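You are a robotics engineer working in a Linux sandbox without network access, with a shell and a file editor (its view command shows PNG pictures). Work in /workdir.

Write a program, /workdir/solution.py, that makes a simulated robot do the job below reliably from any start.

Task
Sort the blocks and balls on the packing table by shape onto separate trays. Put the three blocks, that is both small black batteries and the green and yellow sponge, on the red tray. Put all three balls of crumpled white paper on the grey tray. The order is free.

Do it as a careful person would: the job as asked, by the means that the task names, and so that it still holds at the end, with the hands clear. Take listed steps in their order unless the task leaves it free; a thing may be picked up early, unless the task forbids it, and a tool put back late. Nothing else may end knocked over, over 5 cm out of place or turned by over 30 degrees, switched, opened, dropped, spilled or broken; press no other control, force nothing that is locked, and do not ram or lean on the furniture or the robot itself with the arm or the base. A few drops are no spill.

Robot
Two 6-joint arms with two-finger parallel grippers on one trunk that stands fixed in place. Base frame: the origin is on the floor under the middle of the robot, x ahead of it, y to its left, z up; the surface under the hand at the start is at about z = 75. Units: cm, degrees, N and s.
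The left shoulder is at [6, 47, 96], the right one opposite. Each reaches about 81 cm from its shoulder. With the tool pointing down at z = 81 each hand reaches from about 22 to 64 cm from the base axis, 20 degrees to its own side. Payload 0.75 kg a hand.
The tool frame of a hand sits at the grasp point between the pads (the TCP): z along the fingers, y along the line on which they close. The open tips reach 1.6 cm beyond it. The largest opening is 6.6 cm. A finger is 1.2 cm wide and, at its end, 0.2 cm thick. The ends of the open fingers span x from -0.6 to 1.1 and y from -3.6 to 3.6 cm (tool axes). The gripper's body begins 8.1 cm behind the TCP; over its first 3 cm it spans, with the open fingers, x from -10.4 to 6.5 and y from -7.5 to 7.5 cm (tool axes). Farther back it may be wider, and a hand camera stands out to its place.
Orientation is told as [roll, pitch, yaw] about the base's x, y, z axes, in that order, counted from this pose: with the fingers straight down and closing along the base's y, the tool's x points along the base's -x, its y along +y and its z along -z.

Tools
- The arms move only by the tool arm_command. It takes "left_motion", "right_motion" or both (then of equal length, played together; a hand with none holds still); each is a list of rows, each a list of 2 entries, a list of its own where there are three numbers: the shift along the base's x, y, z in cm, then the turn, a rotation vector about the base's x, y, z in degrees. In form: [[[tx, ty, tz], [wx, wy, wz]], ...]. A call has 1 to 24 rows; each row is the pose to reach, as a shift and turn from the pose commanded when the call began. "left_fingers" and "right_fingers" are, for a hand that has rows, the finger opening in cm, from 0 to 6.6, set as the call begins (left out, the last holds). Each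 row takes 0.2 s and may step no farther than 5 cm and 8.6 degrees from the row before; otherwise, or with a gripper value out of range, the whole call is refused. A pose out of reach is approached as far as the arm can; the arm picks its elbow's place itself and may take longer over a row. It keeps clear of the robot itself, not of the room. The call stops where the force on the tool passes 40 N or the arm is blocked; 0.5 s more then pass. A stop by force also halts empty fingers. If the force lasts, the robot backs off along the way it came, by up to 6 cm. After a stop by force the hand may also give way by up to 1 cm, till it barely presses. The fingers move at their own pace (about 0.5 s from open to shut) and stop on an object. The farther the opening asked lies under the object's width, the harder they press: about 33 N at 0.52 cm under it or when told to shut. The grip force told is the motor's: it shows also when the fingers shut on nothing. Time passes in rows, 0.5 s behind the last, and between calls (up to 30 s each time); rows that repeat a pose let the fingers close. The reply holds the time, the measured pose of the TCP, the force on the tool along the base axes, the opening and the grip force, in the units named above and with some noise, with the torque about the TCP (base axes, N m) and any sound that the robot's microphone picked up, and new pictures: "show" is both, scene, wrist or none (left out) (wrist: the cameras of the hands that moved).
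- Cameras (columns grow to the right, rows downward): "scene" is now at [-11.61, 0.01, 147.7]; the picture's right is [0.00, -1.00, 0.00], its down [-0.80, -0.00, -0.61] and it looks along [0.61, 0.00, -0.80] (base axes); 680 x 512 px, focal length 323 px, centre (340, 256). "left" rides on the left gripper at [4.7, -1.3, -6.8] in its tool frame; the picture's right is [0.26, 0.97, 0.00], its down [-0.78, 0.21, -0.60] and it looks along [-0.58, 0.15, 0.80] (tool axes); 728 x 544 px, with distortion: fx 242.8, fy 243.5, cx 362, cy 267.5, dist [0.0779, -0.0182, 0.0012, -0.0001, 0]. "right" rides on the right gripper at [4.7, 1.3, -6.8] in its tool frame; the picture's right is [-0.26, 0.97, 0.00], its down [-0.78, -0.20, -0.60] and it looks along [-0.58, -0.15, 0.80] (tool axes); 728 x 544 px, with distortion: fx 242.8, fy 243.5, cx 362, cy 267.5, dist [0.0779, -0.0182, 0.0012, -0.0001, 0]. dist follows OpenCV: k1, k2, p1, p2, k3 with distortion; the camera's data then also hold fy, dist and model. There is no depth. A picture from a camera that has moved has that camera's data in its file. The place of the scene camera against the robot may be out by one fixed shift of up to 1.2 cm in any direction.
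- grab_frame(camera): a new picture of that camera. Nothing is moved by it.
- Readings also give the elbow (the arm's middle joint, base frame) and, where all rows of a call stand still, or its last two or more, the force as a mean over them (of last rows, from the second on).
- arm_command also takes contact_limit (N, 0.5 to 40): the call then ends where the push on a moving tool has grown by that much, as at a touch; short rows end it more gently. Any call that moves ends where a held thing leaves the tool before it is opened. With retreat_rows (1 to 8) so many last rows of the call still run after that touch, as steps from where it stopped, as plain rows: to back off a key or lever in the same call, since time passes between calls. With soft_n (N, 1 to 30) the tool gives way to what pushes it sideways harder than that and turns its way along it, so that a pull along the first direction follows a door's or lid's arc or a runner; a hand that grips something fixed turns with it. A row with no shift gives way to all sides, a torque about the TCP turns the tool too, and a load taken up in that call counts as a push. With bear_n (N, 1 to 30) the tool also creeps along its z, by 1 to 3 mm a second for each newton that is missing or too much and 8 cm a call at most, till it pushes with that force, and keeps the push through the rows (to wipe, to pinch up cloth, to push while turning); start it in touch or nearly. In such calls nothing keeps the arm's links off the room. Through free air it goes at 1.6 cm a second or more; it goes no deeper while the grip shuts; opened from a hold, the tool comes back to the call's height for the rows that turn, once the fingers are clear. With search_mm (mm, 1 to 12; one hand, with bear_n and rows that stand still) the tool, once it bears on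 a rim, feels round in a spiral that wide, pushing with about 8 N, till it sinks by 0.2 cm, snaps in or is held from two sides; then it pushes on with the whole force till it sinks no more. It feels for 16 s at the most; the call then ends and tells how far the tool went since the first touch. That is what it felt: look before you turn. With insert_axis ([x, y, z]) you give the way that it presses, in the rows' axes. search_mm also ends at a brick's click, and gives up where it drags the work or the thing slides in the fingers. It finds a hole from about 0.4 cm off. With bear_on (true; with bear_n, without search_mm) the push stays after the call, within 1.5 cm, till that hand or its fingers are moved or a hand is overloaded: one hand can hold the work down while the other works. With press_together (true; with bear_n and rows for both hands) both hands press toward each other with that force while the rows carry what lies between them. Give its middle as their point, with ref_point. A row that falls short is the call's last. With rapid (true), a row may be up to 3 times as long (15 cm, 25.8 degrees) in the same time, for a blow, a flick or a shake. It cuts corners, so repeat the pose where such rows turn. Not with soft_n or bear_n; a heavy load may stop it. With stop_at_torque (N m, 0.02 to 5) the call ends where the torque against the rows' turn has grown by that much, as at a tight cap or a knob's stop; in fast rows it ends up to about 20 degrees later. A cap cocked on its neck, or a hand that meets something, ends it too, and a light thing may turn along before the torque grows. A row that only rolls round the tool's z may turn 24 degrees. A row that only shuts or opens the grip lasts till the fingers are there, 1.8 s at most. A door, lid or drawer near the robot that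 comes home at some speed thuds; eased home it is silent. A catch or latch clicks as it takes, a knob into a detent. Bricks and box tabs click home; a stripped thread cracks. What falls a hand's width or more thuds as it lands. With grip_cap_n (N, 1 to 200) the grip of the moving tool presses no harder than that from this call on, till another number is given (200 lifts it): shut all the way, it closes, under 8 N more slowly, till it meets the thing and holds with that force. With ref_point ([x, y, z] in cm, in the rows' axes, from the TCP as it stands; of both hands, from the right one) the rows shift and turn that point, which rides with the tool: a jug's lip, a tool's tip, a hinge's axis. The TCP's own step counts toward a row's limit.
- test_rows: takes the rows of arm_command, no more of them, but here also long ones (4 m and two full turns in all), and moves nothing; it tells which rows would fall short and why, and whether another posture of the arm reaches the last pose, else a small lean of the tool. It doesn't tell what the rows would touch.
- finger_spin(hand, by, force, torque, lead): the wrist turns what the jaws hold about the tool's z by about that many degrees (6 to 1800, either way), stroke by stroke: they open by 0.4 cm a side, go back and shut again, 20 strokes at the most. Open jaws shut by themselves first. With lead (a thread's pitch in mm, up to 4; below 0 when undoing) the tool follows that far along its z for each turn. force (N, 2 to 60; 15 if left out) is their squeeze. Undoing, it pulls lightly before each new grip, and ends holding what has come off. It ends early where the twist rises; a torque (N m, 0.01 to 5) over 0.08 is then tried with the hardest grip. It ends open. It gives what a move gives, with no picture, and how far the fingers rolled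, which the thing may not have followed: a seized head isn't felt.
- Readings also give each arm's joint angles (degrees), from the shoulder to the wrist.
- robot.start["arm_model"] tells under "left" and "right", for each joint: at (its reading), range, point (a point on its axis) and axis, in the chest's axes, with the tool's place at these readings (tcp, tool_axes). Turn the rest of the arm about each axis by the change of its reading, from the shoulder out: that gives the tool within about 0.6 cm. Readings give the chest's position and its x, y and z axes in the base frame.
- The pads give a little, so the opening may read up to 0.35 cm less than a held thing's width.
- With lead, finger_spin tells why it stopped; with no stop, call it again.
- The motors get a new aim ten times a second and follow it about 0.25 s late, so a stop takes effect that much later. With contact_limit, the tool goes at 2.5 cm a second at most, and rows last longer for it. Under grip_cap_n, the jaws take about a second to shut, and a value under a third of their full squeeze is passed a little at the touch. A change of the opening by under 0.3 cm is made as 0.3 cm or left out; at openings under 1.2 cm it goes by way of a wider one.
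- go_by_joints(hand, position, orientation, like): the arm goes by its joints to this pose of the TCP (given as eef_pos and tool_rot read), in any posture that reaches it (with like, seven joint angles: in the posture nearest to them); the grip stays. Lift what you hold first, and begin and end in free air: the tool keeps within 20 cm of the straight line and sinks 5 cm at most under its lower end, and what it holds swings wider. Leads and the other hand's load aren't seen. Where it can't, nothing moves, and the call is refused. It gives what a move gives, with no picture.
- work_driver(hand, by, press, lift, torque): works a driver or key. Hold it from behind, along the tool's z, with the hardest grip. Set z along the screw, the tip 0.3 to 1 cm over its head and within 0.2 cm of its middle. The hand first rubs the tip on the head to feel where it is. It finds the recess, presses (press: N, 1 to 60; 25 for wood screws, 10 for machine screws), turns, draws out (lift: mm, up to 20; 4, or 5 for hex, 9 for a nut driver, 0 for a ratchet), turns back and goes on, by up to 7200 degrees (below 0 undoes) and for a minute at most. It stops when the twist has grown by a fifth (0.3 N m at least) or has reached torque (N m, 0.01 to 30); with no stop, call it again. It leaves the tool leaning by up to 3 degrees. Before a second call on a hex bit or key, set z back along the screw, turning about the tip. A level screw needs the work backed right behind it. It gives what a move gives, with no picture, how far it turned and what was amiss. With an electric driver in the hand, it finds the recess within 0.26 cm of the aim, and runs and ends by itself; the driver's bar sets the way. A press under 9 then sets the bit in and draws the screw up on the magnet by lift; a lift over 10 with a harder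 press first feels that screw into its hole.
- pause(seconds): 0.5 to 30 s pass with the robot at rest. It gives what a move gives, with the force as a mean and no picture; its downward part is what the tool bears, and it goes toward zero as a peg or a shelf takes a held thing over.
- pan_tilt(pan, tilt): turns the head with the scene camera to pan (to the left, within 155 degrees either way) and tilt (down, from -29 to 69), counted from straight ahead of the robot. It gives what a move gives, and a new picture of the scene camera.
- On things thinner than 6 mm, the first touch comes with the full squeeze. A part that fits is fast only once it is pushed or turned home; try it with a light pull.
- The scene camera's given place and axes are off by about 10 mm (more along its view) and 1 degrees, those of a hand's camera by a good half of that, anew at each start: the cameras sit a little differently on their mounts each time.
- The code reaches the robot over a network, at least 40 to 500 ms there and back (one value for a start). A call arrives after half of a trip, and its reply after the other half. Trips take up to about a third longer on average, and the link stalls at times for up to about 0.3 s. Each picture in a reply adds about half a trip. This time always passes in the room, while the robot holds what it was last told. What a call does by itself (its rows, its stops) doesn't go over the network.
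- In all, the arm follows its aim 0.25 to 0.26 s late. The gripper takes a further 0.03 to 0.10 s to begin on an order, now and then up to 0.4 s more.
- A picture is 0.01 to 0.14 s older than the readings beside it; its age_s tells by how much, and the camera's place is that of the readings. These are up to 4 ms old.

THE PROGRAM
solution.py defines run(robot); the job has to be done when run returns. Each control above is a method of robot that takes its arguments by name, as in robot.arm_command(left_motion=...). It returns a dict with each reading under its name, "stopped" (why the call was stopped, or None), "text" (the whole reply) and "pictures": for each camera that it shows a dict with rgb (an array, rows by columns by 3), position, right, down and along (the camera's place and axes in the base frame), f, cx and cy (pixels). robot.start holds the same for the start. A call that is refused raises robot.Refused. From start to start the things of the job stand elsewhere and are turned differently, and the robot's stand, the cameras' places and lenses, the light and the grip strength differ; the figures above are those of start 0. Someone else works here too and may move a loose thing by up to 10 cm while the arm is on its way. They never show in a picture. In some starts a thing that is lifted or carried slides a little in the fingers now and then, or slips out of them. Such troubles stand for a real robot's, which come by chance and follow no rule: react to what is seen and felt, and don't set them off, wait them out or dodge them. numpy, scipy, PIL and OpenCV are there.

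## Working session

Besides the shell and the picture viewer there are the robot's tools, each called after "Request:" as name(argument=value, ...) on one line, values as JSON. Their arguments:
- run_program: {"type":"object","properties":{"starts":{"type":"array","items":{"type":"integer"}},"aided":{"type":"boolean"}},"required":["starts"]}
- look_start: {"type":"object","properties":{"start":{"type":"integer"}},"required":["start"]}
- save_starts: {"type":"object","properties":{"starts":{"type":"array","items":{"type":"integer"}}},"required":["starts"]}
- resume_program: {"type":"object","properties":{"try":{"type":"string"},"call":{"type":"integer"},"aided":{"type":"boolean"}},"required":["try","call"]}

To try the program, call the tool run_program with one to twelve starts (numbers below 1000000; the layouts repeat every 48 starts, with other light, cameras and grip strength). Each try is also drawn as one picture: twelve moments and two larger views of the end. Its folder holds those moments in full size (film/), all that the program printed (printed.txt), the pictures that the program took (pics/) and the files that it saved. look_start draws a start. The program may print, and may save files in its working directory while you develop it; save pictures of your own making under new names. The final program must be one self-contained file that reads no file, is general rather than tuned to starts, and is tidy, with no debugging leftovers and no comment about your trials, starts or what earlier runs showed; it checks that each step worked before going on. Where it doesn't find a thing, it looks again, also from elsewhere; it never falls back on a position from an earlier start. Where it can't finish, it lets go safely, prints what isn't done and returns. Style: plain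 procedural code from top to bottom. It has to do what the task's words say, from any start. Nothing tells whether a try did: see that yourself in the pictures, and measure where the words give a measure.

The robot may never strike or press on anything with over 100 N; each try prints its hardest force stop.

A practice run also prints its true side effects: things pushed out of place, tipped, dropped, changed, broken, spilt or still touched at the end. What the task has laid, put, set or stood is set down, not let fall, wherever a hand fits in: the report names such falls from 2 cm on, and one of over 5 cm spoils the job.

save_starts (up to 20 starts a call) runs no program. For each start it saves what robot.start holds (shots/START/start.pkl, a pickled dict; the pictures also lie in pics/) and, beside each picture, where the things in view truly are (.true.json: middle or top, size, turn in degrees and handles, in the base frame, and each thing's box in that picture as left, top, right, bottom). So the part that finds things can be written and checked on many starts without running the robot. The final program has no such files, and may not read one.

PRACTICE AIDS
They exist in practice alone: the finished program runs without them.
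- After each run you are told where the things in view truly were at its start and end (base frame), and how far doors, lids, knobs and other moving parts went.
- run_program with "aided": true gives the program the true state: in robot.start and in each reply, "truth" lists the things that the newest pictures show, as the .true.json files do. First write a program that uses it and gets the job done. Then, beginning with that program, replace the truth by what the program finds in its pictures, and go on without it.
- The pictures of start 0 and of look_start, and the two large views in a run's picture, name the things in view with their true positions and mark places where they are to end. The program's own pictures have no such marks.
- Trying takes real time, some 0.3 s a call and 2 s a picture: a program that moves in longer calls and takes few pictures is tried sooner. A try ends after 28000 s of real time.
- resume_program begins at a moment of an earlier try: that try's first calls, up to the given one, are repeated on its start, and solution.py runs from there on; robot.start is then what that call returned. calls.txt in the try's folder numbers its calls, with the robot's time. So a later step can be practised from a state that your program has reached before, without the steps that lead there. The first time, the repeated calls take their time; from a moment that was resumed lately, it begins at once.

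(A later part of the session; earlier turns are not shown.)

```bash
cd /workdir && cat parts/d_move.py
```

```text
# ---------------------------------------------------------------- moving
# "job" holds the robot, its last readings and what has been learnt about the cameras and things.

def pose_of(reply, hand):
    """A hand's place and its axes."""
    rotation = Rotation.from_euler("xyz", reply[hand + "_tool_rot"], degrees=True).as_matrix()
    return np.array(reply[hand + "_eef_pos"], float), rotation @ DOWN


def position(job, hand):
    return pose_of(job["reply"], hand)[0]


def turn_of(job, hand):
    _, across, fingers = pose_of(job["reply"], hand)[1].T
    yaw = np.degrees(np.arctan2(-across[0], across[1]))
    return make_turn(yaw, *np.degrees(np.arcsin([fingers[:2] @ heading(yaw)[0], across[2]])))


def holds(job, hand):
    return job["grips"][hand] and job["reply"][hand + "_width"] > 1.0


def command(job, hand, rows, fingers=None, **options):
    """Plays rows and returns why they were stopped, if they were."""
    if fingers is not None:
        options[hand + "_fingers"] = float(fingers)
        job["grips"][hand] = fingers == 0
    job["reply"] = job["robot"].arm_command(**{hand + "_motion": rows}, **options)
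    return job["reply"]["stopped"]


def move(job, hand, goal, turn, step=4.0, **options):
    """Goes straight to a pose, turning the way round that the wrist allows. The rows count from
    the commanded pose, so a move by the measured error also takes up the joints' lag."""
    start, ends = position(job, hand), np.array([turn_of(job, hand), turn])
    bearings = bearing(hand, [start, goal])
    ends[:, 0] = bearings + wrap(ends[:, 0] - bearings)
    count = int(np.ceil(max(np.linalg.norm(goal - start) / step, np.linalg.norm(ends[1] - ends[0]) / min(7.0, 5 * step), 1)))
    places = np.linspace(start, goal, count + 1)
    turns = Rotation.from_matrix(tool_axes(np.linspace(*ends, count + 1)))
    for first in range(0, count, 24):
        rows = [[(places[i] - places[first]).tolist(), (turns[i] * turns[first].inv()).as_rotvec(degrees=True).tolist()]
                for i in range(first + 1, min(first + 24, count) + 1)]
        stopped = command(job, hand, rows, **options)
        if stopped:
            return stopped
    return None


def settle(job, hand, goal, turn, across, tries):
    """Nudges the hand until it reads close to the pose, above all across the fingers."""
    for _ in range(tries):
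        error = goal - position(job, hand)
        if abs(error[:2] @ heading(turn[0])[1]) < across and np.linalg.norm(error) < 0.5:
            break
        stopped = move(job, hand, goal, turn, 1.0)
        if stopped:
            return stopped
    return None


def sink(job, hand, goal, turn, way=UP):
    """Lowers the hand along a way to the goal, a centimetre at a time, unless something bears it.
    Friction hides a touch in the force alone, so a hand that stalls tells it. Returns the height left."""
    moving, stalls, held = False, 0, holds(job, hand)
    for _ in range(18):
        left = position(job, hand)[2] - goal[2]
        if left < 0.3 or holds(job, hand) != held:
            break
        asked = min(left, 1.0)
        stopped = move(job, hand, goal + (left - asked) * way / way[2], turn, 0.5)
        stalled = left - (position(job, hand)[2] - goal[2]) < 0.45 * asked
        stalls = stalls + 1 if stalled else 0
        borne = job["reply"][hand + "_wrist_force"][2] > (11 if stalled and moving else 20)
        if stopped or borne or stalls > (0 if moving and left < 1.0 else 3):
            break
        moving = moving or not stalled
    return position(job, hand)[2] - goal[2]


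def set_fingers(job, hand, opening, rows=3, **options):
    command(job, hand, [[[0, 0, 0], [0, 0, 0]]] * rows, opening, **options)


def rise(job, hand, height, step=2.0):
    """Goes straight up to a height, if below it. The first centimetres of a command only undo the friction."""
    held = holds(job, hand)
    for _ in range(3):
        climb = height - position(job, hand)[2]
        count = int(np.ceil(climb / step))
        if climb < 1 or holds(job, hand) != held:
            break
        command(job, hand, [[[0, 0, climb * (i + 1) / count], [0, 0, 0]] for i in range(count)])


def park(job, hand):
    """Takes an empty hand up and aside, out of the scene camera's view of the work. A wrist that has
    flipped over on the way is turned back."""
    goal = np.array([33.0, 52.0 * HANDS[hand], 103.0])
    for _ in range(3):
        if np.linalg.norm(goal - position(job, hand)) < 5:
            break
        rise(job, hand, CARRY_HEIGHT + 2)
        here = position(job, hand)
        if here[0] > 42:
            move(job, hand, np.array([38.0, here[1] + 8 * HANDS[hand], 95.0]), make_turn(bearing(hand, here), 5.0))
        move(job, hand, goal, make_turn(0.0, 0.0), fingers=OPEN)
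    if abs(job["reply"][hand + "_joint angles"][4]) > 90:
        job["reply"] = job["robot"].go_by_joints(hand=hand, position=goal.tolist(), orientation=[0, 0, 0],
                                                 like=job["robot"].start[hand + "_joint angles"])


# ---------------------------------------------------------------- looking

def scene_view(job):
    cam = camera_of(job["robot"].grab_frame(camera="scene")["pictures"]["scene"])
    cam["at"][:2] += job["scene_shift"]
    return add_colours(cam, 0.7)


def log_brightness(picture):
    return np.log(cv2.GaussianBlur(picture["rgb"].astype(np.float32).mean(2), (0, 0), 1.0) + 8)


def hand_view(job, hand):
    """A picture by the camera of an empty hand, with the fingers masked. The first pictures are
    averaged, which leaves the fingers sharp and tells how the camera sits."""
    picture = job["robot"].grab_frame(camera=hand)["pictures"][hand]
    (tcp, axes), opening = pose_of(job["reply"], hand), job["reply"][hand + "_width"]
    frames = job["frames"][hand]
    if len(frames) < 5 and opening > OPEN - 0.1:
        frames.append(log_brightness(picture))
        job["mount"][hand] = fit_mount(picture, tcp, axes, np.mean(frames, 0))
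    cam = camera_of(picture, job["mount"][hand])
    return add_colours(cam, 1.5, ~finger_mask(cam, tcp, axes, opening))


def look_at(job, hand, xy, height):
    """Brings a hand as near over a place as it reaches with ease, and takes a picture."""
    yaw = bearing(hand, xy)
    poses = [(at_height(xy - short * heading(yaw)[0], height), make_turn(yaw, lean))
             for short in range(0, 50, 2) for lean in (0.0, 5.0, 10.0)]
    move(job, hand, *min(poses, key=lambda pose: max(strain(hand, *pose), 0.5)))
    return hand_view(job, hand)


def near_corner(tray, side):
    return tray["at"] + np.multiply(tray["size"], [-0.5, side / 2]) @ np.array(heading(tray["yaw"]))


def align_scene(job, tray):
    """The scene camera is centimetres off. Each hand looks at its near corner of the red tray from
    close by, which tells the shift between what that camera shows and where the hands go."""
    shifts = []
    for hand, side in HANDS.items():
        look_at(job, hand, near_corner(tray, side), 99.0)
        cam, seen = look_at(job, hand, near_corner(tray, side), 91.0), tray
        for _ in range(2):
            seen = fit_tray(cam, seen, near_corner(seen, side), 10.0)
        shift = near_corner(seen, side) - near_corner(tray, side)
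        if seen["covered"] > max(40, 4 * seen["clash"]) and np.linalg.norm(shift) < 7:
            shifts.append(shift)
        park(job, hand)
    if not shifts or np.linalg.norm(shifts[0] - shifts[-1]) > 3:
        return False
    job["scene_shift"] = job["scene_shift"] + np.mean(shifts, 0)
    return True


def same_place(thing, others, within=4.0):
    """The nearest of the others, if it lies at the thing's place."""
    near = [(np.linalg.norm(other["at"] - thing["at"]), i) for i, other in enumerate(others)]
    return others[min(near)[1]] if near and min(near)[0] < within else None


def sort_out(job, trays, fixed, things):
    """Tells the things that are still to do from those that are done, and passes on what is known
    of them. A thing that was set down in its tray counts even while it can't be made out there."""
    for thing in things:
        old = same_place(thing, job["known"]) or {"tried": [], "relayed": 0, "placed": False}
        thing.update({key: old[key] for key in ("tried", "relayed", "placed")})
    for name in trays:
        unseen = [old for old in job["known"] if old["placed"] and old["tray"] == name and not same_place(old, things)]
        things = things + unseen[:max(PER_TRAY - sum(thing["tray"] == name for thing in things), 0)]
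    job["known"] = things
    view = {"trays": trays, "fixed": list(fixed), "todo": [], "done": []}
    for thing in things:
        done = tray_under(thing["at"], trays) == thing["tray"]
        view["done" if done else "todo" if len(thing["tried"]) < TRIES else "fixed"].append(thing)
    return view


def survey(job):
    """What the scene camera shows of the trays and things, or None if it finds no trays however it is turned."""
    for pan, tilt in ((None, None), (0, 46), (18, 50), (-18, 50), (0, 60)):
        if pan is not None:
            job["reply"] = job["robot"].pan_tilt(pan=pan, tilt=tilt)
        cam = scene_view(job)
        trays = find_trays(cam)
        if trays:
            fixed = fixed_boxes(trays) + find_overhangs(cam, trays["red"]) + job["blocked"]
            return sort_out(job, trays, fixed, find_things(cam, grid(12, 90, -66, 66, 0.25), trays, job["known"]))
    return None


def search(job, view):
    """Looks over the table and the trays with the hands' cameras for things that the survey missed."""
    things = list(job["known"])
    for hand, side in HANDS.items():
        places = [np.array([x, side * y]) for x, y in ((42, 42), (27, 36), (26, 18), (26, 0), (38, 0), (40, 20))]
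        for xy in places + [tray["at"] - [6, 0] for tray in view["trays"].values()]:
            cam = look_at(job, hand, xy, 97.0)
            x, y, _ = position(job, hand)
            for thing in find_things(cam, grid(x - 20, x + 25, y - 24, y + 24, 0.15), view["trays"], things):
                lacking = sum(other["tray"] == thing["tray"] and len(other.get("tried", [])) < TRIES for other in things) < PER_TRAY
                if lacking and thing["shown"] > 0.8 and not same_place(thing, things, 5.5):
                    things.append(thing)
        park(job, hand)
    return sort_out(job, view["trays"], view["fixed"], things)


def sight(job, hand, thing, trays, within):
    """The thing as the hand's camera shows it now, or None if there is none at its place."""
    x, y = thing["at"]
    seen = find_things(hand_view(job, hand), grid(x - 18, x + 18, y - 18, y + 18, 0.1), trays, [thing])
    seen = same_place(thing, [other for other in seen if other["shown"] > 0.5], within)
    return seen and {**thing, **seen}


# ---------------------------------------------------------------- handling

def home_in(job, view, way):
    """Brings the open fingers right over the thing by the hand's camera, first from afar, then from close by.
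    Returns the thing as seen and the turn to grip it with, or None if it is not as planned."""
    hand, offset, thing, turn = way["hand"], way["offset"], way["thing"], way["grip"]
    kind, seen, afar, opening = thing["kind"], thing, None, OPEN
    move(job, hand, backed_off(grip_point(thing["at"], turn, offset), turn, LOOK_BACK) + 3 * UP, turn, fingers=OPEN)
    for _ in range(6):
        tcp = grip_point(seen["at"], turn, offset)
        lowest = placed(finger_points(opening), tcp, turn)[:, 2].min()
        back = LOOK_BACK if afar is None else (thing["top"] + 1.3 - lowest) / -tool_axes(turn)[2, 2]
        goal = backed_off(tcp, turn, back)
        if move(job, hand, goal, turn, 1.5, fingers=opening) or settle(job, hand, goal, turn, 0.4, 2):
            return None
        before, seen = seen, sight(job, hand, seen, view["trays"], 5.0 + len(thing["tried"]))
        if seen is None or seen["kind"] != kind:
            thing.update(seen or {})
            return None
        twist = 0.0 if kind == "ball" else wrap(seen["yaw"] - turn[0], 180)
        if afar is not None and np.linalg.norm(seen["at"] - before["at"]) < 1.8 and abs(twist) < 12:
            # The hand's true tilt differs from its reading, so the place drifts as the hand comes nearer.
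            across = heading(turn[0])[1]
            drift = np.clip((seen["at"] - afar) @ across, -0.6, 0.6) * 2.5 / (LOOK_BACK - back)
            return {**seen, "at": seen["at"] + drift * across}, turn + [twist, 0, 0]
        shift = seen["at"] - thing["at"]
        boxes = obstacles(view, thing, shift if np.linalg.norm(shift) < 2 else 0.0)
        costs, turns = grip_options(hand, offset, {**seen, "tried": thing["tried"] + [(hand, turn, -1.0)]}, boxes)
        (cost,), (best,) = match_leans(kind, costs, way["put"][1][1:2])
        if cost > TOO_COSTLY:
            return None
        afar = seen["at"] if back == LOOK_BACK and np.abs(wrap(turns[best] - turn)).max() < 20 else None
        turn = turns[best]
        room = clearance(placed(finger_points(OPEN), grip_point(seen["at"], turn, offset), turn), boxes)
        opening = OPEN if room > 1.3 else narrow_opening(kind)
        if afar is None:
            rise(job, hand, CARRY_HEIGHT)
    return None


def come_down(job, hand, thing, turn):
    """Lowers the open fingers round a thing. Returns the thing if they got down."""
    tcp, slant = grip_point(thing["at"], turn, 0), -tool_axes(turn)[:, 2]
    settle(job, hand, tcp + slant * (position(job, hand)[2] - 0.3 - tcp[2]) / slant[2], turn, 0.25, 4)
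    return thing if sink(job, hand, tcp, turn, slant) < 0.9 else None


def slide_in(job, hand, sponge, turn, offset):
    """The sponge barely fits between the fingers and flips if one comes down on its edge, so they go down at its
    end and slide along its sides, a step for each picture. If a finger bumps it, they back off and aim a little
    to that finger's side. Returns the sponge as last seen if they got round it."""
    way = np.sign(offset)
    entry = grip_point(sponge["at"], turn, way * RUN_UP)
    if move(job, hand, at_height(entry[:2], position(job, hand)[2]), turn, 1.5) or sink(job, hand, entry, turn) > 0.9:
        return None
    first, aim, going = sponge, 0.0, False
    for _ in range(30):
        before, sponge = sponge, fit_sponge(hand_view(job, hand), sponge, position(job, hand)[:2])
        turned = wrap(sponge["yaw"] - before["yaw"], 180)
        turn = turn + [wrap(sponge["yaw"] - turn[0], 180), 0, 0]
        inward, left = (way * at_height(axis, 0.0) for axis in heading(turn[0]))
        middle = grip_point(sponge["at"], turn, 0)
        ahead, aside = np.array([inward, left]) @ (middle - position(job, hand))
        _say("SLIDE", way, _r([ahead, aside + aim, wrap(turn[0] - turn_of(job, hand)[0]), aim, (sponge["at"] - before["at"]) @ inward[:2]], 2), _r([sponge["covered"], sponge["clash"]]), _true(job, hand))
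        bumped = going and ahead < 5.8 and (sponge["at"] - before["at"]) @ inward[:2] > 0.4
        if sponge["clash"] > 0.25 * sponge["covered"] or abs(turned) > 20:
            break
        if ahead < (3.4 if bumped else abs(offset) + 0.3):
            return sponge
        if np.linalg.norm(sponge["at"] - first["at"]) > 3.5:
            break
        aim -= 0.12 * bumped * np.sign(turned)
        going = not bumped and not (4.6 < ahead < 5.9 and abs(aside + aim) > 0.22)
        goal = middle + aim * left - (max(ahead - 0.9, abs(offset) - 0.2) if going else RUN_UP - 0.5) * inward
        if move(job, hand, goal, turn, 0.6) or not going and settle(job, hand, goal, turn, 0.3, 2):
            break
    move(job, hand, position(job, hand) - 3 * inward, turn_of(job, hand), 0.6)
    return None


def take(job, view, way):
    """Gets the fingers round the thing, grips and lifts it. Returns the pose it was gripped in, or None."""
    hand, found = way["hand"], home_in(job, view, way)
    if not found:
        return None
    way["grip"] = found[1]
    seen = slide_in(job, hand, *found, way["offset"]) if way["offset"] else come_down(job, hand, *found)
    if not seen:
        return None
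    set_fingers(job, hand, 0.0, 6, grip_cap_n=seen["force"])
    gripped = position(job, hand), turn_of(job, hand)
    if way["offset"]:
        way["offset"] = (seen["at"] - gripped[0][:2]) @ heading(gripped[1][0])[0]
    if holds(job, hand):
        rise(job, hand, CARRY_HEIGHT, 1.5)
    return gripped if holds(job, hand) else None


def carry(job, hand, xy, turn, via_x):
    """Carries the held thing over a place, by way of the free table. Returns whether it got there."""
    stage = np.array([min(via_x, xy[0]), xy[1], CARRY_HEIGHT])
    for goal, step in ((stage, 3.0), (at_height(xy, CARRY_HEIGHT - 0.7), 2.0)):
        if holds(job, hand):
            move(job, hand, goal, turn, step)
    for _ in range(3):
        if not holds(job, hand) or np.linalg.norm(position(job, hand)[:2] - xy) < 1.0:
            break
        move(job, hand, goal, turn, 1.0)
    return holds(job, hand) and np.linalg.norm(position(job, hand)[:2] - xy) < 1.5


def let_go(job, hand, opening=OPEN):
    set_fingers(job, hand, min(OPEN, max(opening, job["reply"][hand + "_width"] + 1.2)))
    rise(job, hand, CARRY_HEIGHT, 1.0)


def set_down(job, view, way, gripped):
    """Sets the held thing down at its place. If something is in the way there, the thing goes back
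    to where it was taken. Returns whether it got to its place."""
    hand, thing, (xy, turn) = way["hand"], way["thing"], way["put"]
    xy, (was_at, was_turn) = short_of(xy, turn[0], way["offset"]), gripped
    rest = max(was_at[2] - TRAY_FLOOR * bool(tray_under(was_at[:2], view["trays"])), GRIP_HEIGHT) + way["floor"] + 0.1
    front = min(tray["at"][0] - tray["size"][0] / 2 for tray in view["trays"].values()) - 4
    there = carry(job, hand, xy, turn, front if way["floor"] else np.inf) and sink(job, hand, at_height(xy, rest), turn) < 1.8
    there = there and holds(job, hand)
    if holds(job, hand) and not there:
        job["blocked"].append(make_box(xy, 0.0, (0.5, 0.5), TABLE + 1))
        rise(job, hand, CARRY_HEIGHT, 1.5)
        carry(job, hand, was_at[:2], was_turn, np.inf)
        if holds(job, hand):
            sink(job, hand, was_at, was_turn)
    let_go(job, hand, narrow_opening(thing["kind"]))
    return there


def transfer(job, view, way):
    """Takes one thing to its place, and notes how that went."""
    hand, thing = way["hand"], way["thing"]
    gripped = take(job, view, way)
    if gripped and set_down(job, view, way, gripped):
        thing.update(at=way["put"][0], yaw=way["put"][1][0], tried=[], sure=4.0,
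                     placed=not way["via"], relayed=thing["relayed"] + bool(way["via"]))
    else:
        thing["tried"] = thing["tried"] + [(hand, way["grip"], 3.0)]
        if job["grips"][hand]:
            let_go(job, hand, narrow_opening(thing["kind"]))
    park(job, hand)


def lacking(view):
    """Words for what each tray still lacks."""
    counts = {name: PER_TRAY - sum(thing["tray"] == name for thing in view["done"]) for name in TRAYS}
    return [f"the {name} tray lacks {count} of its {PER_TRAY} things" for name, count in counts.items() if count > 0]


def sort_things(job):
    """Does the job. Returns words for what is left undone."""
    for hand in HANDS:
        park(job, hand)
    job["reply"] = job["robot"].pan_tilt(pan=0, tilt=54)
    for _ in range(3):
        view = survey(job)
        if view is None or align_scene(job, view["trays"]["red"]):
            break
    job["known"] = []
    for rounds_left in range(ROUNDS, -1, -1):
        view = survey(job)
        if view is None:
            return ["the trays were not found"]
        if lacking(view) and not view["todo"]:
            view = search(job, view)
        way = rounds_left and view["todo"] and plan(view)
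        if not way:
            return lacking(view)
        transfer(job, view, way)


def run(robot):
    job = {"robot": robot, "reply": robot.start, "grips": dict.fromkeys(HANDS, False),
           "scene_shift": np.zeros(2), "mount": dict.fromkeys(HANDS, np.zeros(6)), "known": [], "blocked": [],
           "frames": {hand: [log_brightness(robot.start["pictures"][hand])] for hand in HANDS}}
    try:
        undone = sort_things(job)
    except robot.Refused as refusal:
        undone = [f"the robot refused a move ({refusal})"]
        for hand in HANDS:
            if holds(job, hand):
                sink(job, hand, at_height(position(job, hand)[:2], GRIP_HEIGHT), turn_of(job, hand))
                let_go(job, hand)
            park(job, hand)
    print("Not done: " + "; ".join(undone) if undone else "Done: the blocks are on the red tray, the balls on the grey tray.")
```

```bash
cd /workdir && cat dev/wrap.py dev/lib.py dev/ev.py dev/tr.sh dev/x2.py dev/v5.py dev/t4.py dev/all4.sh; ls runs; nproc; free -g
```

```text
# ---- development logging
import pickle as _pickle, traceback as _tb
_run=run; _LOG=[]; _TXT=[]
def _say(*a): _TXT.append(' '.join(str(x) for x in a))
def _r(v,n=1): return np.round(np.array(v,float),n).tolist()
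class _Robot:
    def __init__(s,r): s._r=r; s.start=r.start; s.Refused=r.Refused; s.n=0; s.last=r.start; s._keep('start',{},r.start)
    def _keep(s,name,k,rep):
        d={a:b for a,b in rep.items() if a not in('pictures',)}
        d['pictures']={c:{**{a:b for a,b in p.items() if a!='rgb'},'png':cv2.imencode('.png',p['rgb'])[1]} for c,p in rep.get('pictures',{}).items()}
        _LOG.append((name,k,d))
    def __getattr__(s,name):
        def f(**k):
            rep=getattr(s._r,name)(**k); s.n+=1; s._keep(name,k,rep)
            if name=='arm_command':
                h='left' if 'left_motion' in k else 'right'; m=k[h+'_motion']
                _say(f'  #{len(_LOG)-1}',h[0],len(m),_r(m[-1][0]),{a:b for a,b in k.items() if 'motion' not in a} or '','->',_r(rep[h+'_eef_pos'],2),_r(turn_of({'reply':rep},h),0),'F',_r(rep[h+'_wrist_force'],0),'w',rep[h+'_width'],rep[h+'_grasp_force'],rep['stopped'] or '',[l for l in rep['text'].split('\n') if 'sound' in l.lower() or 'heard' in l.lower()] or '')
            else: _say(f'  #{len(_LOG)-1}',name,k)
            return rep
        return f
def _th(t): return t and f"{t['kind']}{_r(t['at'],2)}y{wrap(t['yaw'],180):.0f} s{t['sure']:.1f} v{t['shown']:.2f} c{t['covered']:.0f}/{t['clash']:.0f}"
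def _hook(name,fmt):
    g=globals()[name]
    def f(*a,**k):
        o=g(*a,**k); _say(name.upper(),fmt(o,a)); return o
    globals()[name]=f
_hook('plan',lambda w,a:w and f"{_th(w['thing'])} {w['hand']} via={w['via']} o{w['offset']} cost {w['cost']:.1f} grip {_r(w['grip'],0)} put {_r(w['put'][0])} {_r(w['put'][1],0)}")
_hook('sight',lambda t,a:_th(t))
_sv=lambda o,a:o and ({n:_r([*t['at'],t['yaw']]) for n,t in o['trays'].items()},len(o['fixed']),'todo',[_th(t) for t in o['todo']],'done',[_th(t) for t in o['done']])
_hook('survey',_sv); _hook('search',_sv)
_hook('fit_mount',lambda o,a:_r(o,2))
_hook('align_scene',lambda o,a:(o,_r(a[0]['scene_shift'],2)))
_hook('home_in',lambda o,a:o and (_r(o[0]['at'],2),_r(o[1],0)))
def _true(job,hand):
    t=[t for t in _LOG[-1][2].get('truth',[]) if t['name']=='sponge']
    return t and (t[0]['centre'],round(measure(np.array(t[0]['corners'])[:,:2])[1]),t[0]['top_z'])
_hook('sink',lambda o,a:round(o,2)); _hook('carry',lambda o,a:o)
_hook('take',lambda o,a:o and (_r(o[0],2),_r(o[1],0))); _hook('set_down',lambda o,a:o)
def run(robot):
    try: _run(_Robot(robot))
    except Exception: _say(_tb.format_exc()); print(_tb.format_exc()[-600:])
    _pickle.dump(_LOG,open('log.pkl','wb')); open('trace.txt','w').write('\n'.join(_TXT)+'\n')
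import sys,pickle,glob,json,time
for f in ('0_head','d_move','a_camera','b_see','c_plan'): exec(open(f'/workdir/parts/{f}.py').read())
np.set_printoptions(suppress=True,linewidth=200,precision=2)
_C={}
def log(r):
    if r not in _C:
        _C.clear(); _C[r]=pickle.load(open(f'/workdir/runs/{r}/log.pkl','rb'))
    return _C[r]
def pic(r,i,c=None):
    P=log(r)[i][2]['pictures']; c=c or list(P)[0]; p=dict(P[c]); p['rgb']=cv2.imdecode(p['png'],1); return c,p
def reading(r,i):
    return next(log(r)[k][2] for k in range(i,-1,-1) if 'left_eef_pos' in log(r)[k][2])
_M={}
def mounts(r):
    if r not in _M:
        _M[r]={}
        for h in HANDS:
            ii=[i for i,(n,k,d) in enumerate(log(r)) if h in d['pictures'] and reading(r,i)[h+'_width']>6.5][:4]
            if not ii: continue
            _M[r][h]=fit_mount(pic(r,ii[-1],h)[1],*pose_of(reading(r,ii[-1]),h),np.mean([log_brightness(pic(r,i,h)[1]) for i in ii],0))
    return _M[r]
class Fake:
    def __init__(s,c,p): s.c,s.p=c,p
    def grab_frame(s,camera): return {'pictures':{s.c:s.p}}
def view0(r,i):
    c,p=pic(r,i)
    if c=='scene': return add_colours(camera_of(p),0.7)
    job={'robot':Fake(c,p),'reply':reading(r,i),'mount':mounts(r),'frames':{c:[0]*9}}
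    return hand_view(job,c)
KN={'printer battery':'battery','sponge':'sponge','paper ball':'ball','crumpled wrapper':'long ball'}
def truth(r,i): return [t for t in log(r)[i][2].get('truth',[]) if t['name'] in KN]
def g8(im,g=0.7): return (255*(np.clip(im,0,255)/255.)**g).astype(np.uint8)[...,::-1]
def sheet(out,ims,cols):
    ims=list(ims)
    while len(ims)%cols: ims.append(0*ims[0])
    cv2.imwrite(out,np.vstack([np.hstack(ims[i:i+cols]) for i in range(0,len(ims),cols)]))
def view(r,i,held=None):
    c,p=pic(r,i)
    if c=='scene': return add_colours(camera_of(p),0.7)
    cam=camera_of(p,mounts(r)[c]); rd=reading(r,i)
    return add_colours(cam,1.5,~finger_mask(cam,*pose_of(rd,c),rd[c+'_width']))
def true_trays(r,i):
    o={}
    for k in list(range(i,-1,-1))+list(range(i,len(log(r)))):
        for t in log(r)[k][2].get('truth',[]):
            if t['name'] in('red tray','grey tray') and 'top' in t and t['name'][:-5] not in o:
                n=t['name'][:-5]; o[n]=dict(name=n,at=np.array(t['top'][:2]),yaw=wrap(t['yaw']+90,180),**TRAYS[n])
        if len(o)==2: break
    return {n:o[n] for n in TRAYS}
def tyaw(t):
    k=KN[t['name']]
    return measure(np.array(t['corners'])[:,:2])[1] if k=='sponge' else t['yaw']+90*(k=='battery')
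"""per-transfer summary: plan, what moved"""
exec(open('/workdir/dev/lib.py').read())
import re
def state(r,i):
    S={}
    for t in log(r)[i][2].get('truth',[]):
        if t['name'] in KN: S.setdefault(t['name'],[]).append(np.array(t['centre']))
        elif t['name'] in('red tray','grey tray') and 'top' in t: S[t['name']]=[np.array(t['top'])]
    return S
for r in sys.argv[1:]:
    L=open(f'runs/{r}/trace.txt').read().split('\n'); print('==',r); prev=None; o=[]; fz=0
    for j,l in enumerate(L):
        w=l.split(' ')[0]
        if w=='PLAN': o.append(re.sub(r' s[\d.]+ v\S+ c\S+|\.0\b|via=None |cost ','',l[5:]).replace(', ',','))
        elif w in('SINK',): o.append('s'+l.split()[1])
        elif w in('HOME_IN','TAKE','SET_DOWN','CARRY','SIGHT') and l.split()[1] in('None','False'): o.append(w+'!')
        elif w=='SEARCH': o.append('SEARCH')
        elif l.startswith('  #') and re.search(r' w [\d.]+ [-\d.]+ +\S',l): o.append('STOP'+l.split()[0]+re.split(r' w [\d.]+ [-\d.]+ +',l)[1][:60])
        if l.startswith('  #') and 'grip_cap' in l: o.append('w'+l.split(' w ')[1].split()[0]+'>'+L[j+1].split(' w ')[-1].split()[0])
        if w=='SURVEY':
            i=int(L[j-1].split()[0][1:]); S=state(r,i)
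            if prev:
                for n,ps in S.items():
                    for p in ps:
                        if n in prev and min(np.linalg.norm(p-q) for q in prev[n])>0.35: o.append(f"{n.split()[-1 if 'tray' not in n else 0]}>{','.join(f'{v:.1f}' for v in p)}")
            if o: print(i,*o)
            o=[]; prev=S
# tr.sh run pattern [n]: trace from the n-th PLAN that matches to the next SURVEY
awk -v p="$2" -v n="${3:-1}" '/^PLAN/{on=($0~p)&&(++c==n)} /^SURVEY/{on=0} on' runs/$1/trace.txt | grep -v grab_frame | sed -E "s/\{'(left|right)_fingers': ([0-9.]+)\}/f\2/; s/, /,/g; s/ +$//" | cut -c1-${4:-190}

_plan=plan
def plan(view):
    s=[t for t in view['todo'] if t['kind']=='sponge']
    return _plan({**view,'todo':s,'fixed':view['fixed']+[t for t in view['todo'] if t['kind']!='sponge']}) if s else None
ROUNDS=2
exec(open('/workdir/dev/lib.py').read())
ims=[]
for a in sys.argv[2:]:
    r,i=a.split(':'); i=int(i); cam=view(r,i); t=[t for t in truth(r,i) if t['name']=='sponge'][0]; h=pic(r,i)[0]; tcp,ax=pose_of(reading(r,i),h)
    sp=dict(kind='sponge',at=np.array(t['centre'][:2]),yaw=tyaw(t),**KINDS['sponge']); f=fit_sponge(cam,sp,tcp[:2])
    im=g8(cam['rgb']).copy(); w,g,l=np.moveaxis(cam['colours'],-1,0); own=(g-w/2>0.26)&(l>-2.8)
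    for m,c in ((own,(0,0,255)),(cam['clear'],(255,255,0))): cv2.drawContours(im,cv2.findContours(m.astype(np.uint8),cv2.RETR_LIST,cv2.CHAIN_APPROX_NONE)[0],-1,c,1)
    P=box_corners(f['at'],f['yaw'],f['size'],[f['top']])[[0,1,3,2,0]]
    for p,q in zip(P,P[1:]):
        for u in project(cam,np.linspace(p,q,40)): cv2.circle(im,tuple(int(v) for v in u),1,(255,0,255),-1)
    yaw=turn_of({'reply':reading(r,i)},h)[0]; fy=yaw+wrap(f['yaw']-yaw,180)
    print(a,np.array(heading(yaw))@(f['at']-sp['at']),round(wrap(f['yaw']-sp['yaw'],180),1),'rel',np.array(heading(fy))@(f['at']-tcp[:2]),round(f['top'],1),round(f['covered'],1),round(f['clash'],1)); ims.append(cv2.resize(im,None,fx=.7,fy=.7,interpolation=cv2.INTER_AREA))
sheet('/tmp/a.png',ims,int(sys.argv[1]))
import sys,json,pickle,time; sys.path.insert(0,'dev')
for f in ('0_head','a_camera','b_see','c_plan'): exec(open(f'parts/{f}.py').read())
np.set_printoptions(suppress=True,linewidth=200)
def layout(s):
    T=json.load(open(f'shots/{s}/pics/000_scene.true.json'))['things']; trays={};todo=[]
    for t in T:
        n=t['name']
        if 'top' in t and 'tray' in n: trays[n[:-5]]=dict(name=n[:-5],at=np.array(t['top'][:2]),yaw=wrap(t['yaw']+90,180),**TRAYS[n[:-5]])
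        k={'printer battery':'battery','sponge':'sponge','paper ball':'ball','crumpled wrapper':'long ball'}.get(n)
        if k: todo.append(dict(kind=k,at=np.array(t['centre'][:2]),yaw=measure(np.array(t['corners'])[:,:2])[1] if k=='sponge' else t['yaw']+90*(k=='battery'),tried=[],relayed=0,**KINDS[k]))
    g=trays['grey']['at']; trays={n:trays[n] for n in TRAYS}
    return dict(trays=trays,todo=todo,done=[],fixed=fixed_boxes(trays)+[make_box([g[0]+2.7,g[1]-37.2],0.,(17,7),81.)])
import os; SP=os.environ.get('SP')
if __name__=='__main__':
  for s in map(int,sys.argv[1:]):
    V=layout(s); o=[]; t0=time.time(); n=len(V['todo']); worst=0
    for i in range(12):
        if not V['todo']: break
        w=plan(V)
        if not w: o.append('STUCK'); break
        th=w['thing']; gp=[(grip_point(th['at'],w['grip'],o),w['grip']) for o in (w['offset'],np.sign(w['offset'])*RUN_UP)]; ob=obstacles(V,th)
        gc=min(clearance(placed(np.vstack([finger_points(narrow_opening(th['kind'])),BODY]),*p),ob) for p in gp)
        V['todo']=[t for t in V['todo'] if t is not th]; new={**th,'at':w['put'][0],'yaw':w['put'][1][0]}
        g=min(gap_between(new,b) for b in V['fixed']+V['done']); worst=max(worst,w['cost'])
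        if (w['offset']<0 or w['cost']>4 or w['via'] or gc<0.8) and (th['kind']=='sponge' or not SP): o.append(f"{th['kind'][:3]}{w['hand'][0].upper()}{'*' if w['via'] else ''}{'b' if w['offset']<0 else ''} {wrap(w['grip'][0]-bearing(w['hand'],th['at'])):.0f},{w['grip'][1]:.0f},{w['grip'][2]:.0f}>{w['put'][1][1]:.0f} c{w['cost']:.0f} f{gc:.1f} g{g:.1f}")
        if w['via']: new['relayed']=th.get('relayed',0)+1; V['todo'].append(new)
        else: V['done'].append(new)
    if o or not SP: print(s,*([f'n{n}'] if n<6 else []),' | '.join(o),f'{time.time()-t0:.0f}s',flush=True)
cd /workdir; (python3 dev/t4.py $(seq 0 2 47) > /tmp/t4a.txt 2>&1 & python3 dev/t4.py $(seq 1 2 47) > /tmp/t4b.txt 2>&1; wait); cat /tmp/t4a.txt /tmp/t4b.txt | sort -n | sed -E 's/ [0-9]+s$//' | paste -sd';'
004_start0
005_start1
005_start10
005_start2
005_start7
006_start3
007_start2
008_start2
008_start4
008_start5
008_start6
009_start2
010_start2
011_start2
012_start5
013_start5
014_start2
014_start4
014_start5
014_start6
015_start4
016_start12
016_start2
016_start4
016_start5
017_start10
017_start12
017_start2
017_start3
017_start4
017_start5
018_start10
018_start30
018_start39
018_start4
2
               total        used        free      shared  buff/cache   available
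Mem:               3           0           3           0           0           3
Swap:              0           0           0
```

```bash
cd /workdir && sh dev/tr.sh 018_start10 sponge 3 170 | head -90
```

```text
PLAN sponge[49.59,-20.33]y24 s4.0 v1.00 c81/7 right via=None o2.4 cost 12.0 grip [24.0,18.0,0.0] put [54.0,-4.5] [1.0,24.0,0.0]
  #217 r 9 [10.6,28.6,-12.6] f6.6 -> [43.67,-23.55,91.48] [24.0,18.0,-1.0] F [-10.0,-7.0,-0.0] w 6.6 0.0
  #218 r 3 [0.5,0.8,-3.5] f6.6 -> [44.59,-22.53,88.42] [24.0,19.0,0.0] F [1.0,-0.0,5.0] w 6.6 0.0
  #219 r 1 [-0.5,-0.3,-0.5]  -> [44.21,-22.57,88.02] [25.0,18.0,0.0] F [3.0,2.0,5.0] w 6.6 0.0
SIGHT sponge[50.01,-19.14]y22 s4.0 v1.00 c66/12
  #221 r 5 [2.1,2.0,-6.7] f6.6 -> [45.69,-21.09,80.78] [22.0,19.0,-0.0] F [-10.0,-8.0,4.0] w 6.6 0.0
  #222 r 1 [0.6,0.5,0.5]  -> [46.24,-20.67,81.15] [22.0,20.0,-0.0] F [-11.0,-8.0,4.0] w 6.6 0.1
SIGHT sponge[48.98,-19.83]y20 s4.0 v0.99 c63/10
HOME_IN ([49.02,-19.91],[20.0,20.0,0.0])
  #224 r 4 [-5.0,-2.0,0.0]  -> [41.55,-22.5,80.33] [19.0,19.0,-1.0] F [12.0,9.0,-5.0] w 6.6 0.0
  #225 r 3 [-0.3,-0.2,-1.0]  -> [41.2,-22.49,79.87] [20.0,21.0,0.0] F [8.0,7.0,-3.0] w 6.6 0.2
  #226 r 3 [0.1,-0.2,-1.0]  -> [41.43,-22.5,79.65] [19.0,21.0,0.0] F [-1.0,0.0,7.0] w 6.6 0.0
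  #227 r 3 [-0.1,-0.2,-1.0]  -> [41.14,-22.78,78.55] [19.0,20.0,-0.0] F [-7.0,-5.0,4.0] w 6.6 0.1
  #228 r 3 [0.1,0.1,-1.0]  -> [41.13,-22.75,77.44] [20.0,20.0,-0.0] F [-9.0,-6.0,7.0] w 6.6 0.1
SINK -0.02
SLIDE 1.0 [9.16,-0.1,-2.83,0.0,0.99] [20.3,4.2] ([49.2,-20.3,76.6],24,78.2)
  #230 r 2 [0.9,0.2,0.0]  -> [42.09,-22.5,77.49] [17.0,20.0,0.0] F [-10.0,-9.0,4.0] w 6.6 0.0
SLIDE 1.0 [8.02,0.08,-0.45,0.0,-0.14] [25.1,4.9] ([49.2,-20.3,76.6],24,78.2)
  #232 r 2 [0.8,0.3,-0.0]  -> [42.89,-22.17,77.46] [17.0,20.0,0.0] F [-11.0,-7.0,4.0] w 6.6 0.1
SLIDE 1.0 [6.96,-0.07,1.02,0.0,-0.2] [30.2,5.5] ([49.2,-20.3,76.6],24,78.2)
  #234 r 2 [0.9,0.2,0.0]  -> [43.78,-21.93,77.4] [17.0,20.0,-0.0] F [-12.0,-8.0,3.0] w 6.6 0.2
SLIDE 1.0 [5.96,-0.09,1.24,0.0,-0.08] [34.7,6.4] ([49.2,-20.3,76.6],24,78.2)
  #236 r 2 [0.9,0.2,0.1]  -> [44.7,-21.69,77.5] [19.0,20.0,0.0] F [-12.0,-7.0,3.0] w 6.6 0.1
SLIDE 1.0 [4.86,-0.04,0.28,0.0,-0.15] [39.3,7.1] ([49.2,-20.3,76.6],24,78.2)
  #238 r 2 [0.9,0.3,-0.0]  -> [45.44,-21.52,77.39] [18.0,20.0,0.0] F [-12.0,-7.0,4.0] w 6.6 0.2
SLIDE 1.0 [4.27,0.06,-0.75,0.0,0.16] [41.7,7.5] ([49.4,-20.4,76.6],24,78.2)
  #240 r 2 [0.8,0.3,0.1]  -> [46.4,-21.21,77.46] [18.0,20.0,-0.0] F [-11.0,-9.0,4.0] w 6.6 0.1
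SLIDE 1.0 [3.69,0.12,-3.89,0.0,0.44] [43.4,7.4] ([49.9,-20.5,76.6],20,78.2)
  #242 r 7 [-3.7,-0.7,0.0]  -> [43.37,-21.98,77.32] [13.0,20.0,0.0] F [14.0,8.0,-2.0] w 6.6 0.0
  #243 r 1 [-0.7,0.1,0.1]  -> [42.59,-22.02,77.29] [14.0,20.0,-0.0] F [14.0,8.0,-3.0] w 6.6 0.1
SLIDE 1.0 [7.82,-0.12,-0.34,0.12,0.23] [26.2,4.7] ([49.9,-20.5,76.6],21,78.2)
  #245 r 2 [0.9,0.1,0.2]  -> [42.72,-21.76,77.54] [15.0,20.0,-0.0] F [-9.0,-7.0,1.0] w 6.6 0.0
SLIDE 1.0 [7.54,-0.35,-0.79,0.12,-0.09] [27.0,4.7] ([49.9,-20.5,76.6],21,78.2)
  #247 r 2 [1.0,-0.1,-0.1]  -> [43.74,-21.89,77.71] [14.0,20.0,0.0] F [-11.0,-8.0,4.0] w 6.6 0.0
SLIDE 1.0 [6.51,-0.01,0.82,0.12,-0.06] [31.7,5.4] ([49.9,-20.5,76.6],21,78.2)
  #249 r 2 [0.9,0.2,-0.2]  -> [44.58,-21.54,77.45] [15.0,20.0,-0.0] F [-11.0,-8.0,4.0] w 6.6 0.0
SLIDE 1.0 [5.46,-0.15,0.65,0.12,-0.15] [36.7,6.1] ([49.9,-20.5,76.6],21,78.2)
  #251 r 2 [0.9,0.1,0.0]  -> [45.52,-21.43,77.48] [16.0,20.0,-0.0] F [-6.0,-4.0,6.0] w 6.6 0.0
SLIDE 1.0 [4.84,-0.07,2.33,0.12,0.32] [39.3,6.8] ([50.1,-20.3,76.6],23,78.2)
  #253 r 2 [0.9,0.2,-0.0]  -> [46.29,-21.29,77.41] [18.0,20.0,0.0] F [-10.0,-6.0,5.0] w 6.6 0.1
SLIDE 1.0 [4.17,0.16,-1.14,0.12,0.11] [42.0,7.5] ([50.2,-20.2,76.6],24,78.2)
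  #255 r 2 [0.8,0.4,0.1]  -> [47.18,-20.85,77.43] [17.0,20.0,0.0] F [-11.0,-9.0,3.0] w 6.6 0.1
SLIDE 1.0 [3.71,0.2,-0.43,0.12,0.52] [43.4,7.8] ([50.7,-19.9,76.6],24,78.2)
  #257 r 7 [-3.7,-0.8,0.0]  -> [44.28,-21.73,77.32] [16.0,20.0,0.0] F [15.0,8.0,-1.0] w 6.6 0.1
  #258 r 1 [-0.8,0.1,0.1]  -> [43.48,-21.69,77.31] [17.0,20.0,-0.0] F [13.0,6.0,-4.0] w 6.56 0.1
SLIDE 1.0 [7.39,-1.1,8.13,0.24,-0.01] [27.8,5.0] ([50.4,-20.1,76.6],24,78.2)
  #260 r 3 [1.3,-0.6,0.2]  -> [43.82,-22.09,77.34] [26.0,19.0,-0.0] F [-6.0,-1.0,-1.0] w 6.6 0.1
SLIDE 1.0 [7.62,-0.18,-6.99,0.24,0.33] [27.2,6.0] ([50.4,-20.1,76.6],24,78.2)
  #262 r 3 [0.9,0.1,0.1]  -> [45.02,-22.29,77.91] [19.0,20.0,0.0] F [-11.0,-9.0,3.0] w 6.6 0.1
SLIDE 1.0 [6.21,0.56,0.93,0.24,-0.34] [32.9,6.2] ([50.4,-20.1,76.6],24,78.2)
  #264 r 2 [0.7,0.8,-0.4]  -> [45.68,-21.43,77.48] [19.0,20.0,0.0] F [-11.0,-10.0,3.0] w 6.6 0.1
SLIDE 1.0 [5.39,0.21,-2.36,0.24,0.09] [37.4,7.3] ([50.6,-20.0,76.6],22,78.2)
  #266 r 2 [0.8,0.5,-0.0]  -> [46.43,-21.01,77.41] [17.0,20.0,0.0] F [-11.0,-9.0,3.0] w 6.6 0.0
SLIDE 1.0 [4.48,0.14,0.06,0.24,-0.06] [40.7,7.1] ([50.7,-19.9,76.6],22,78.2)
  #268 r 2 [0.8,0.4,0.1]  -> [47.32,-20.47,77.46] [17.0,20.0,-0.0] F [-13.0,-10.0,4.0] w 6.6 0.0
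SLIDE 1.0 [4.05,0.27,1.78,0.24,0.59] [42.3,7.7] ([51.1,-19.4,76.6],26,78.2)
  #270 r 6 [-3.3,-1.0,0.0]  -> [44.67,-21.43,77.33] [18.0,21.0,0.0] F [16.0,8.0,-0.0] w 6.6 0.0
  #271 r 1 [-0.7,-0.0,0.1]  -> [43.97,-21.46,77.31] [19.0,20.0,0.0] F [14.0,7.0,-4.0] w 6.56 0.1
SLIDE 1.0 [7.96,-1.15,7.86,0.12,0.5] [25.4,5.2] ([51.1,-19.4,76.6],26,78.2)
  #273 r 3 [1.3,-0.6,0.2]  -> [44.36,-22.03,77.44] [28.0,19.0,-0.0] F [-10.0,-5.0,1.0] w 6.6 0.1
SLIDE 1.0 [8.12,0.18,-8.04,0.12,0.25] [24.7,5.6] ([51.1,-19.4,76.6],26,78.2)
  #275 r 3 [0.8,0.5,0.0]  -> [45.42,-21.71,77.84] [20.0,20.0,0.0] F [-11.0,-9.0,4.0] w 6.6 0.0
SLIDE 1.0 [6.6,0.46,-0.54,0.12,-0.42] [31.2,6.2] ([51.1,-19.4,76.6],26,78.2)
  #277 r 2 [0.7,0.7,-0.4]  -> [46.13,-20.96,77.45] [19.0,20.0,-0.0] F [-10.0,-10.0,4.0] w 6.6 0.0
SLIDE 1.0 [5.5,-0.01,0.7,0.12,-0.17] [36.8,7.2] ([51.1,-19.4,76.6],26,78.2)
  #279 r 2 [0.8,0.3,0.0]  -> [46.8,-20.47,77.38] [20.0,20.0,-0.0] F [-14.0,-8.0,3.0] w 6.6 0.0
SLIDE 1.0 [4.81,0.01,-1.01,0.12,0.09] [39.7,7.7] ([51.1,-19.2,76.6],24,78.2)
  #281 r 2 [0.8,0.3,0.1]  -> [47.65,-20.27,77.43] [19.0,20.0,-0.0] F [-13.0,-9.0,4.0] w 6.6 0.1
SLIDE 1.0 [3.84,0.22,-0.94,0.12,-0.1] [43.0,7.8] ([51.2,-19.2,76.6],24,78.2)
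  #283 r 2 [0.8,0.5,0.0]  -> [48.46,-19.79,77.48] [18.0,20.0,-0.0] F [-13.0,-10.0,4.0] w 6.6 0.1
SLIDE 1.0 [2.92,0.18,-0.43,0.12,-0.0] [44.9,8.0] ([51.2,-19.1,76.6],24,78.2)
  #285 r 2 [0.6,0.4,-0.0]  -> [49.16,-19.41,77.36] [18.0,20.0,-0.0] F [-13.0,-8.0,4.0] w 6.6 0.0
SLIDE 1.0 [2.27,0.18,-0.71,0.12,0.13] [46.0,8.9] ([51.2,-19.1,76.6],24,78.2)
  #287 r 6 [0.0,0.0,0.0] {'grip_cap_n': 8,'right_fingers': 0.0} -> [49.21,-19.42,77.38] [17.0,20.0,-0.0] F [-4.0,-4.0,4.0] w 4.62 5.2
  #288 r 6 [0.0,0.0,8.6]  -> [48.87,-19.5,84.08] [18.0,18.0,-0.0] F [-4.0,-1.0,-10.0] w 4.32 6.2
  #289 r 2 [0.0,0.0,1.9]  -> [48.91,-19.47,86.0] [18.0,18.0,-0.0] F [-2.0,-1.0,-9.0] w 4.22 6.5
TAKE ([49.21,-19.42,77.38],[17.0,20.0,-0.0])
  #290 r 6 [-5.5,14.9,0.0]  -> [43.95,-4.59,87.8] [1.0,26.0,-0.0] F [-11.0,-16.0,-1.0] w 4.18 6.4
  #291 r 5 [7.6,0.0,-2.5]  -> [51.35,-4.45,85.15] [1.0,24.0,-0.0] F [-18.0,-21.0,-1.0] w 4.18 6.4
CARRY True
  #292 r 3 [0.2,-0.1,-1.0]  -> [51.75,-4.27,84.55] [1.0,24.0,0.0] F [3.0,5.0,5.0] w 4.18 6.0
  #293 r 3 [-0.2,-0.3,-1.0]  -> [51.59,-4.63,83.4] [1.0,24.0,0.0] F [6.0,8.0,5.0] w 4.18 6.5
  #294 r 3 [-0.0,0.1,-1.0]  -> [51.6,-4.67,82.52] [0.0,24.0,0.0] F [4.0,3.0,6.0] w 4.18 6.6
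  #295 r 3 [-0.0,0.1,-1.0]  -> [51.68,-4.61,81.54] [1.0,24.0,0.0] F [4.0,5.0,6.0] w 4.18 5.7
  #296 r 3 [-0.1,0.0,-1.0]  -> [51.47,-4.89,80.21] [1.0,24.0,-1.0] F [-12.0,-14.0,2.0] w 4.18 7.3
  #297 r 3 [0.1,0.3,-1.0]  -> [51.65,-4.49,79.47] [1.0,24.0,0.0] F [-1.0,-1.0,5.0] w 4.18 6.8
  #298 r 3 [-0.1,-0.1,-1.0]  -> [51.6,-4.48,78.43] [1.0,24.0,0.0] F [-6.0,-8.0,4.0] w 4.18 6.4
  #299 r 1 [-0.0,-0.1,-0.5]  -> [51.59,-4.63,78.08] [1.0,24.0,0.0] F [1.0,1.0,5.0] w 4.18 6.6
SINK 0.13
  #300 r 3 [0.0,0.0,0.0] f6.6 -> [51.62,-4.63,78.01] [1.0,24.0,-0.0] F [1.0,2.0,4.0] w 6.6 0.0
```

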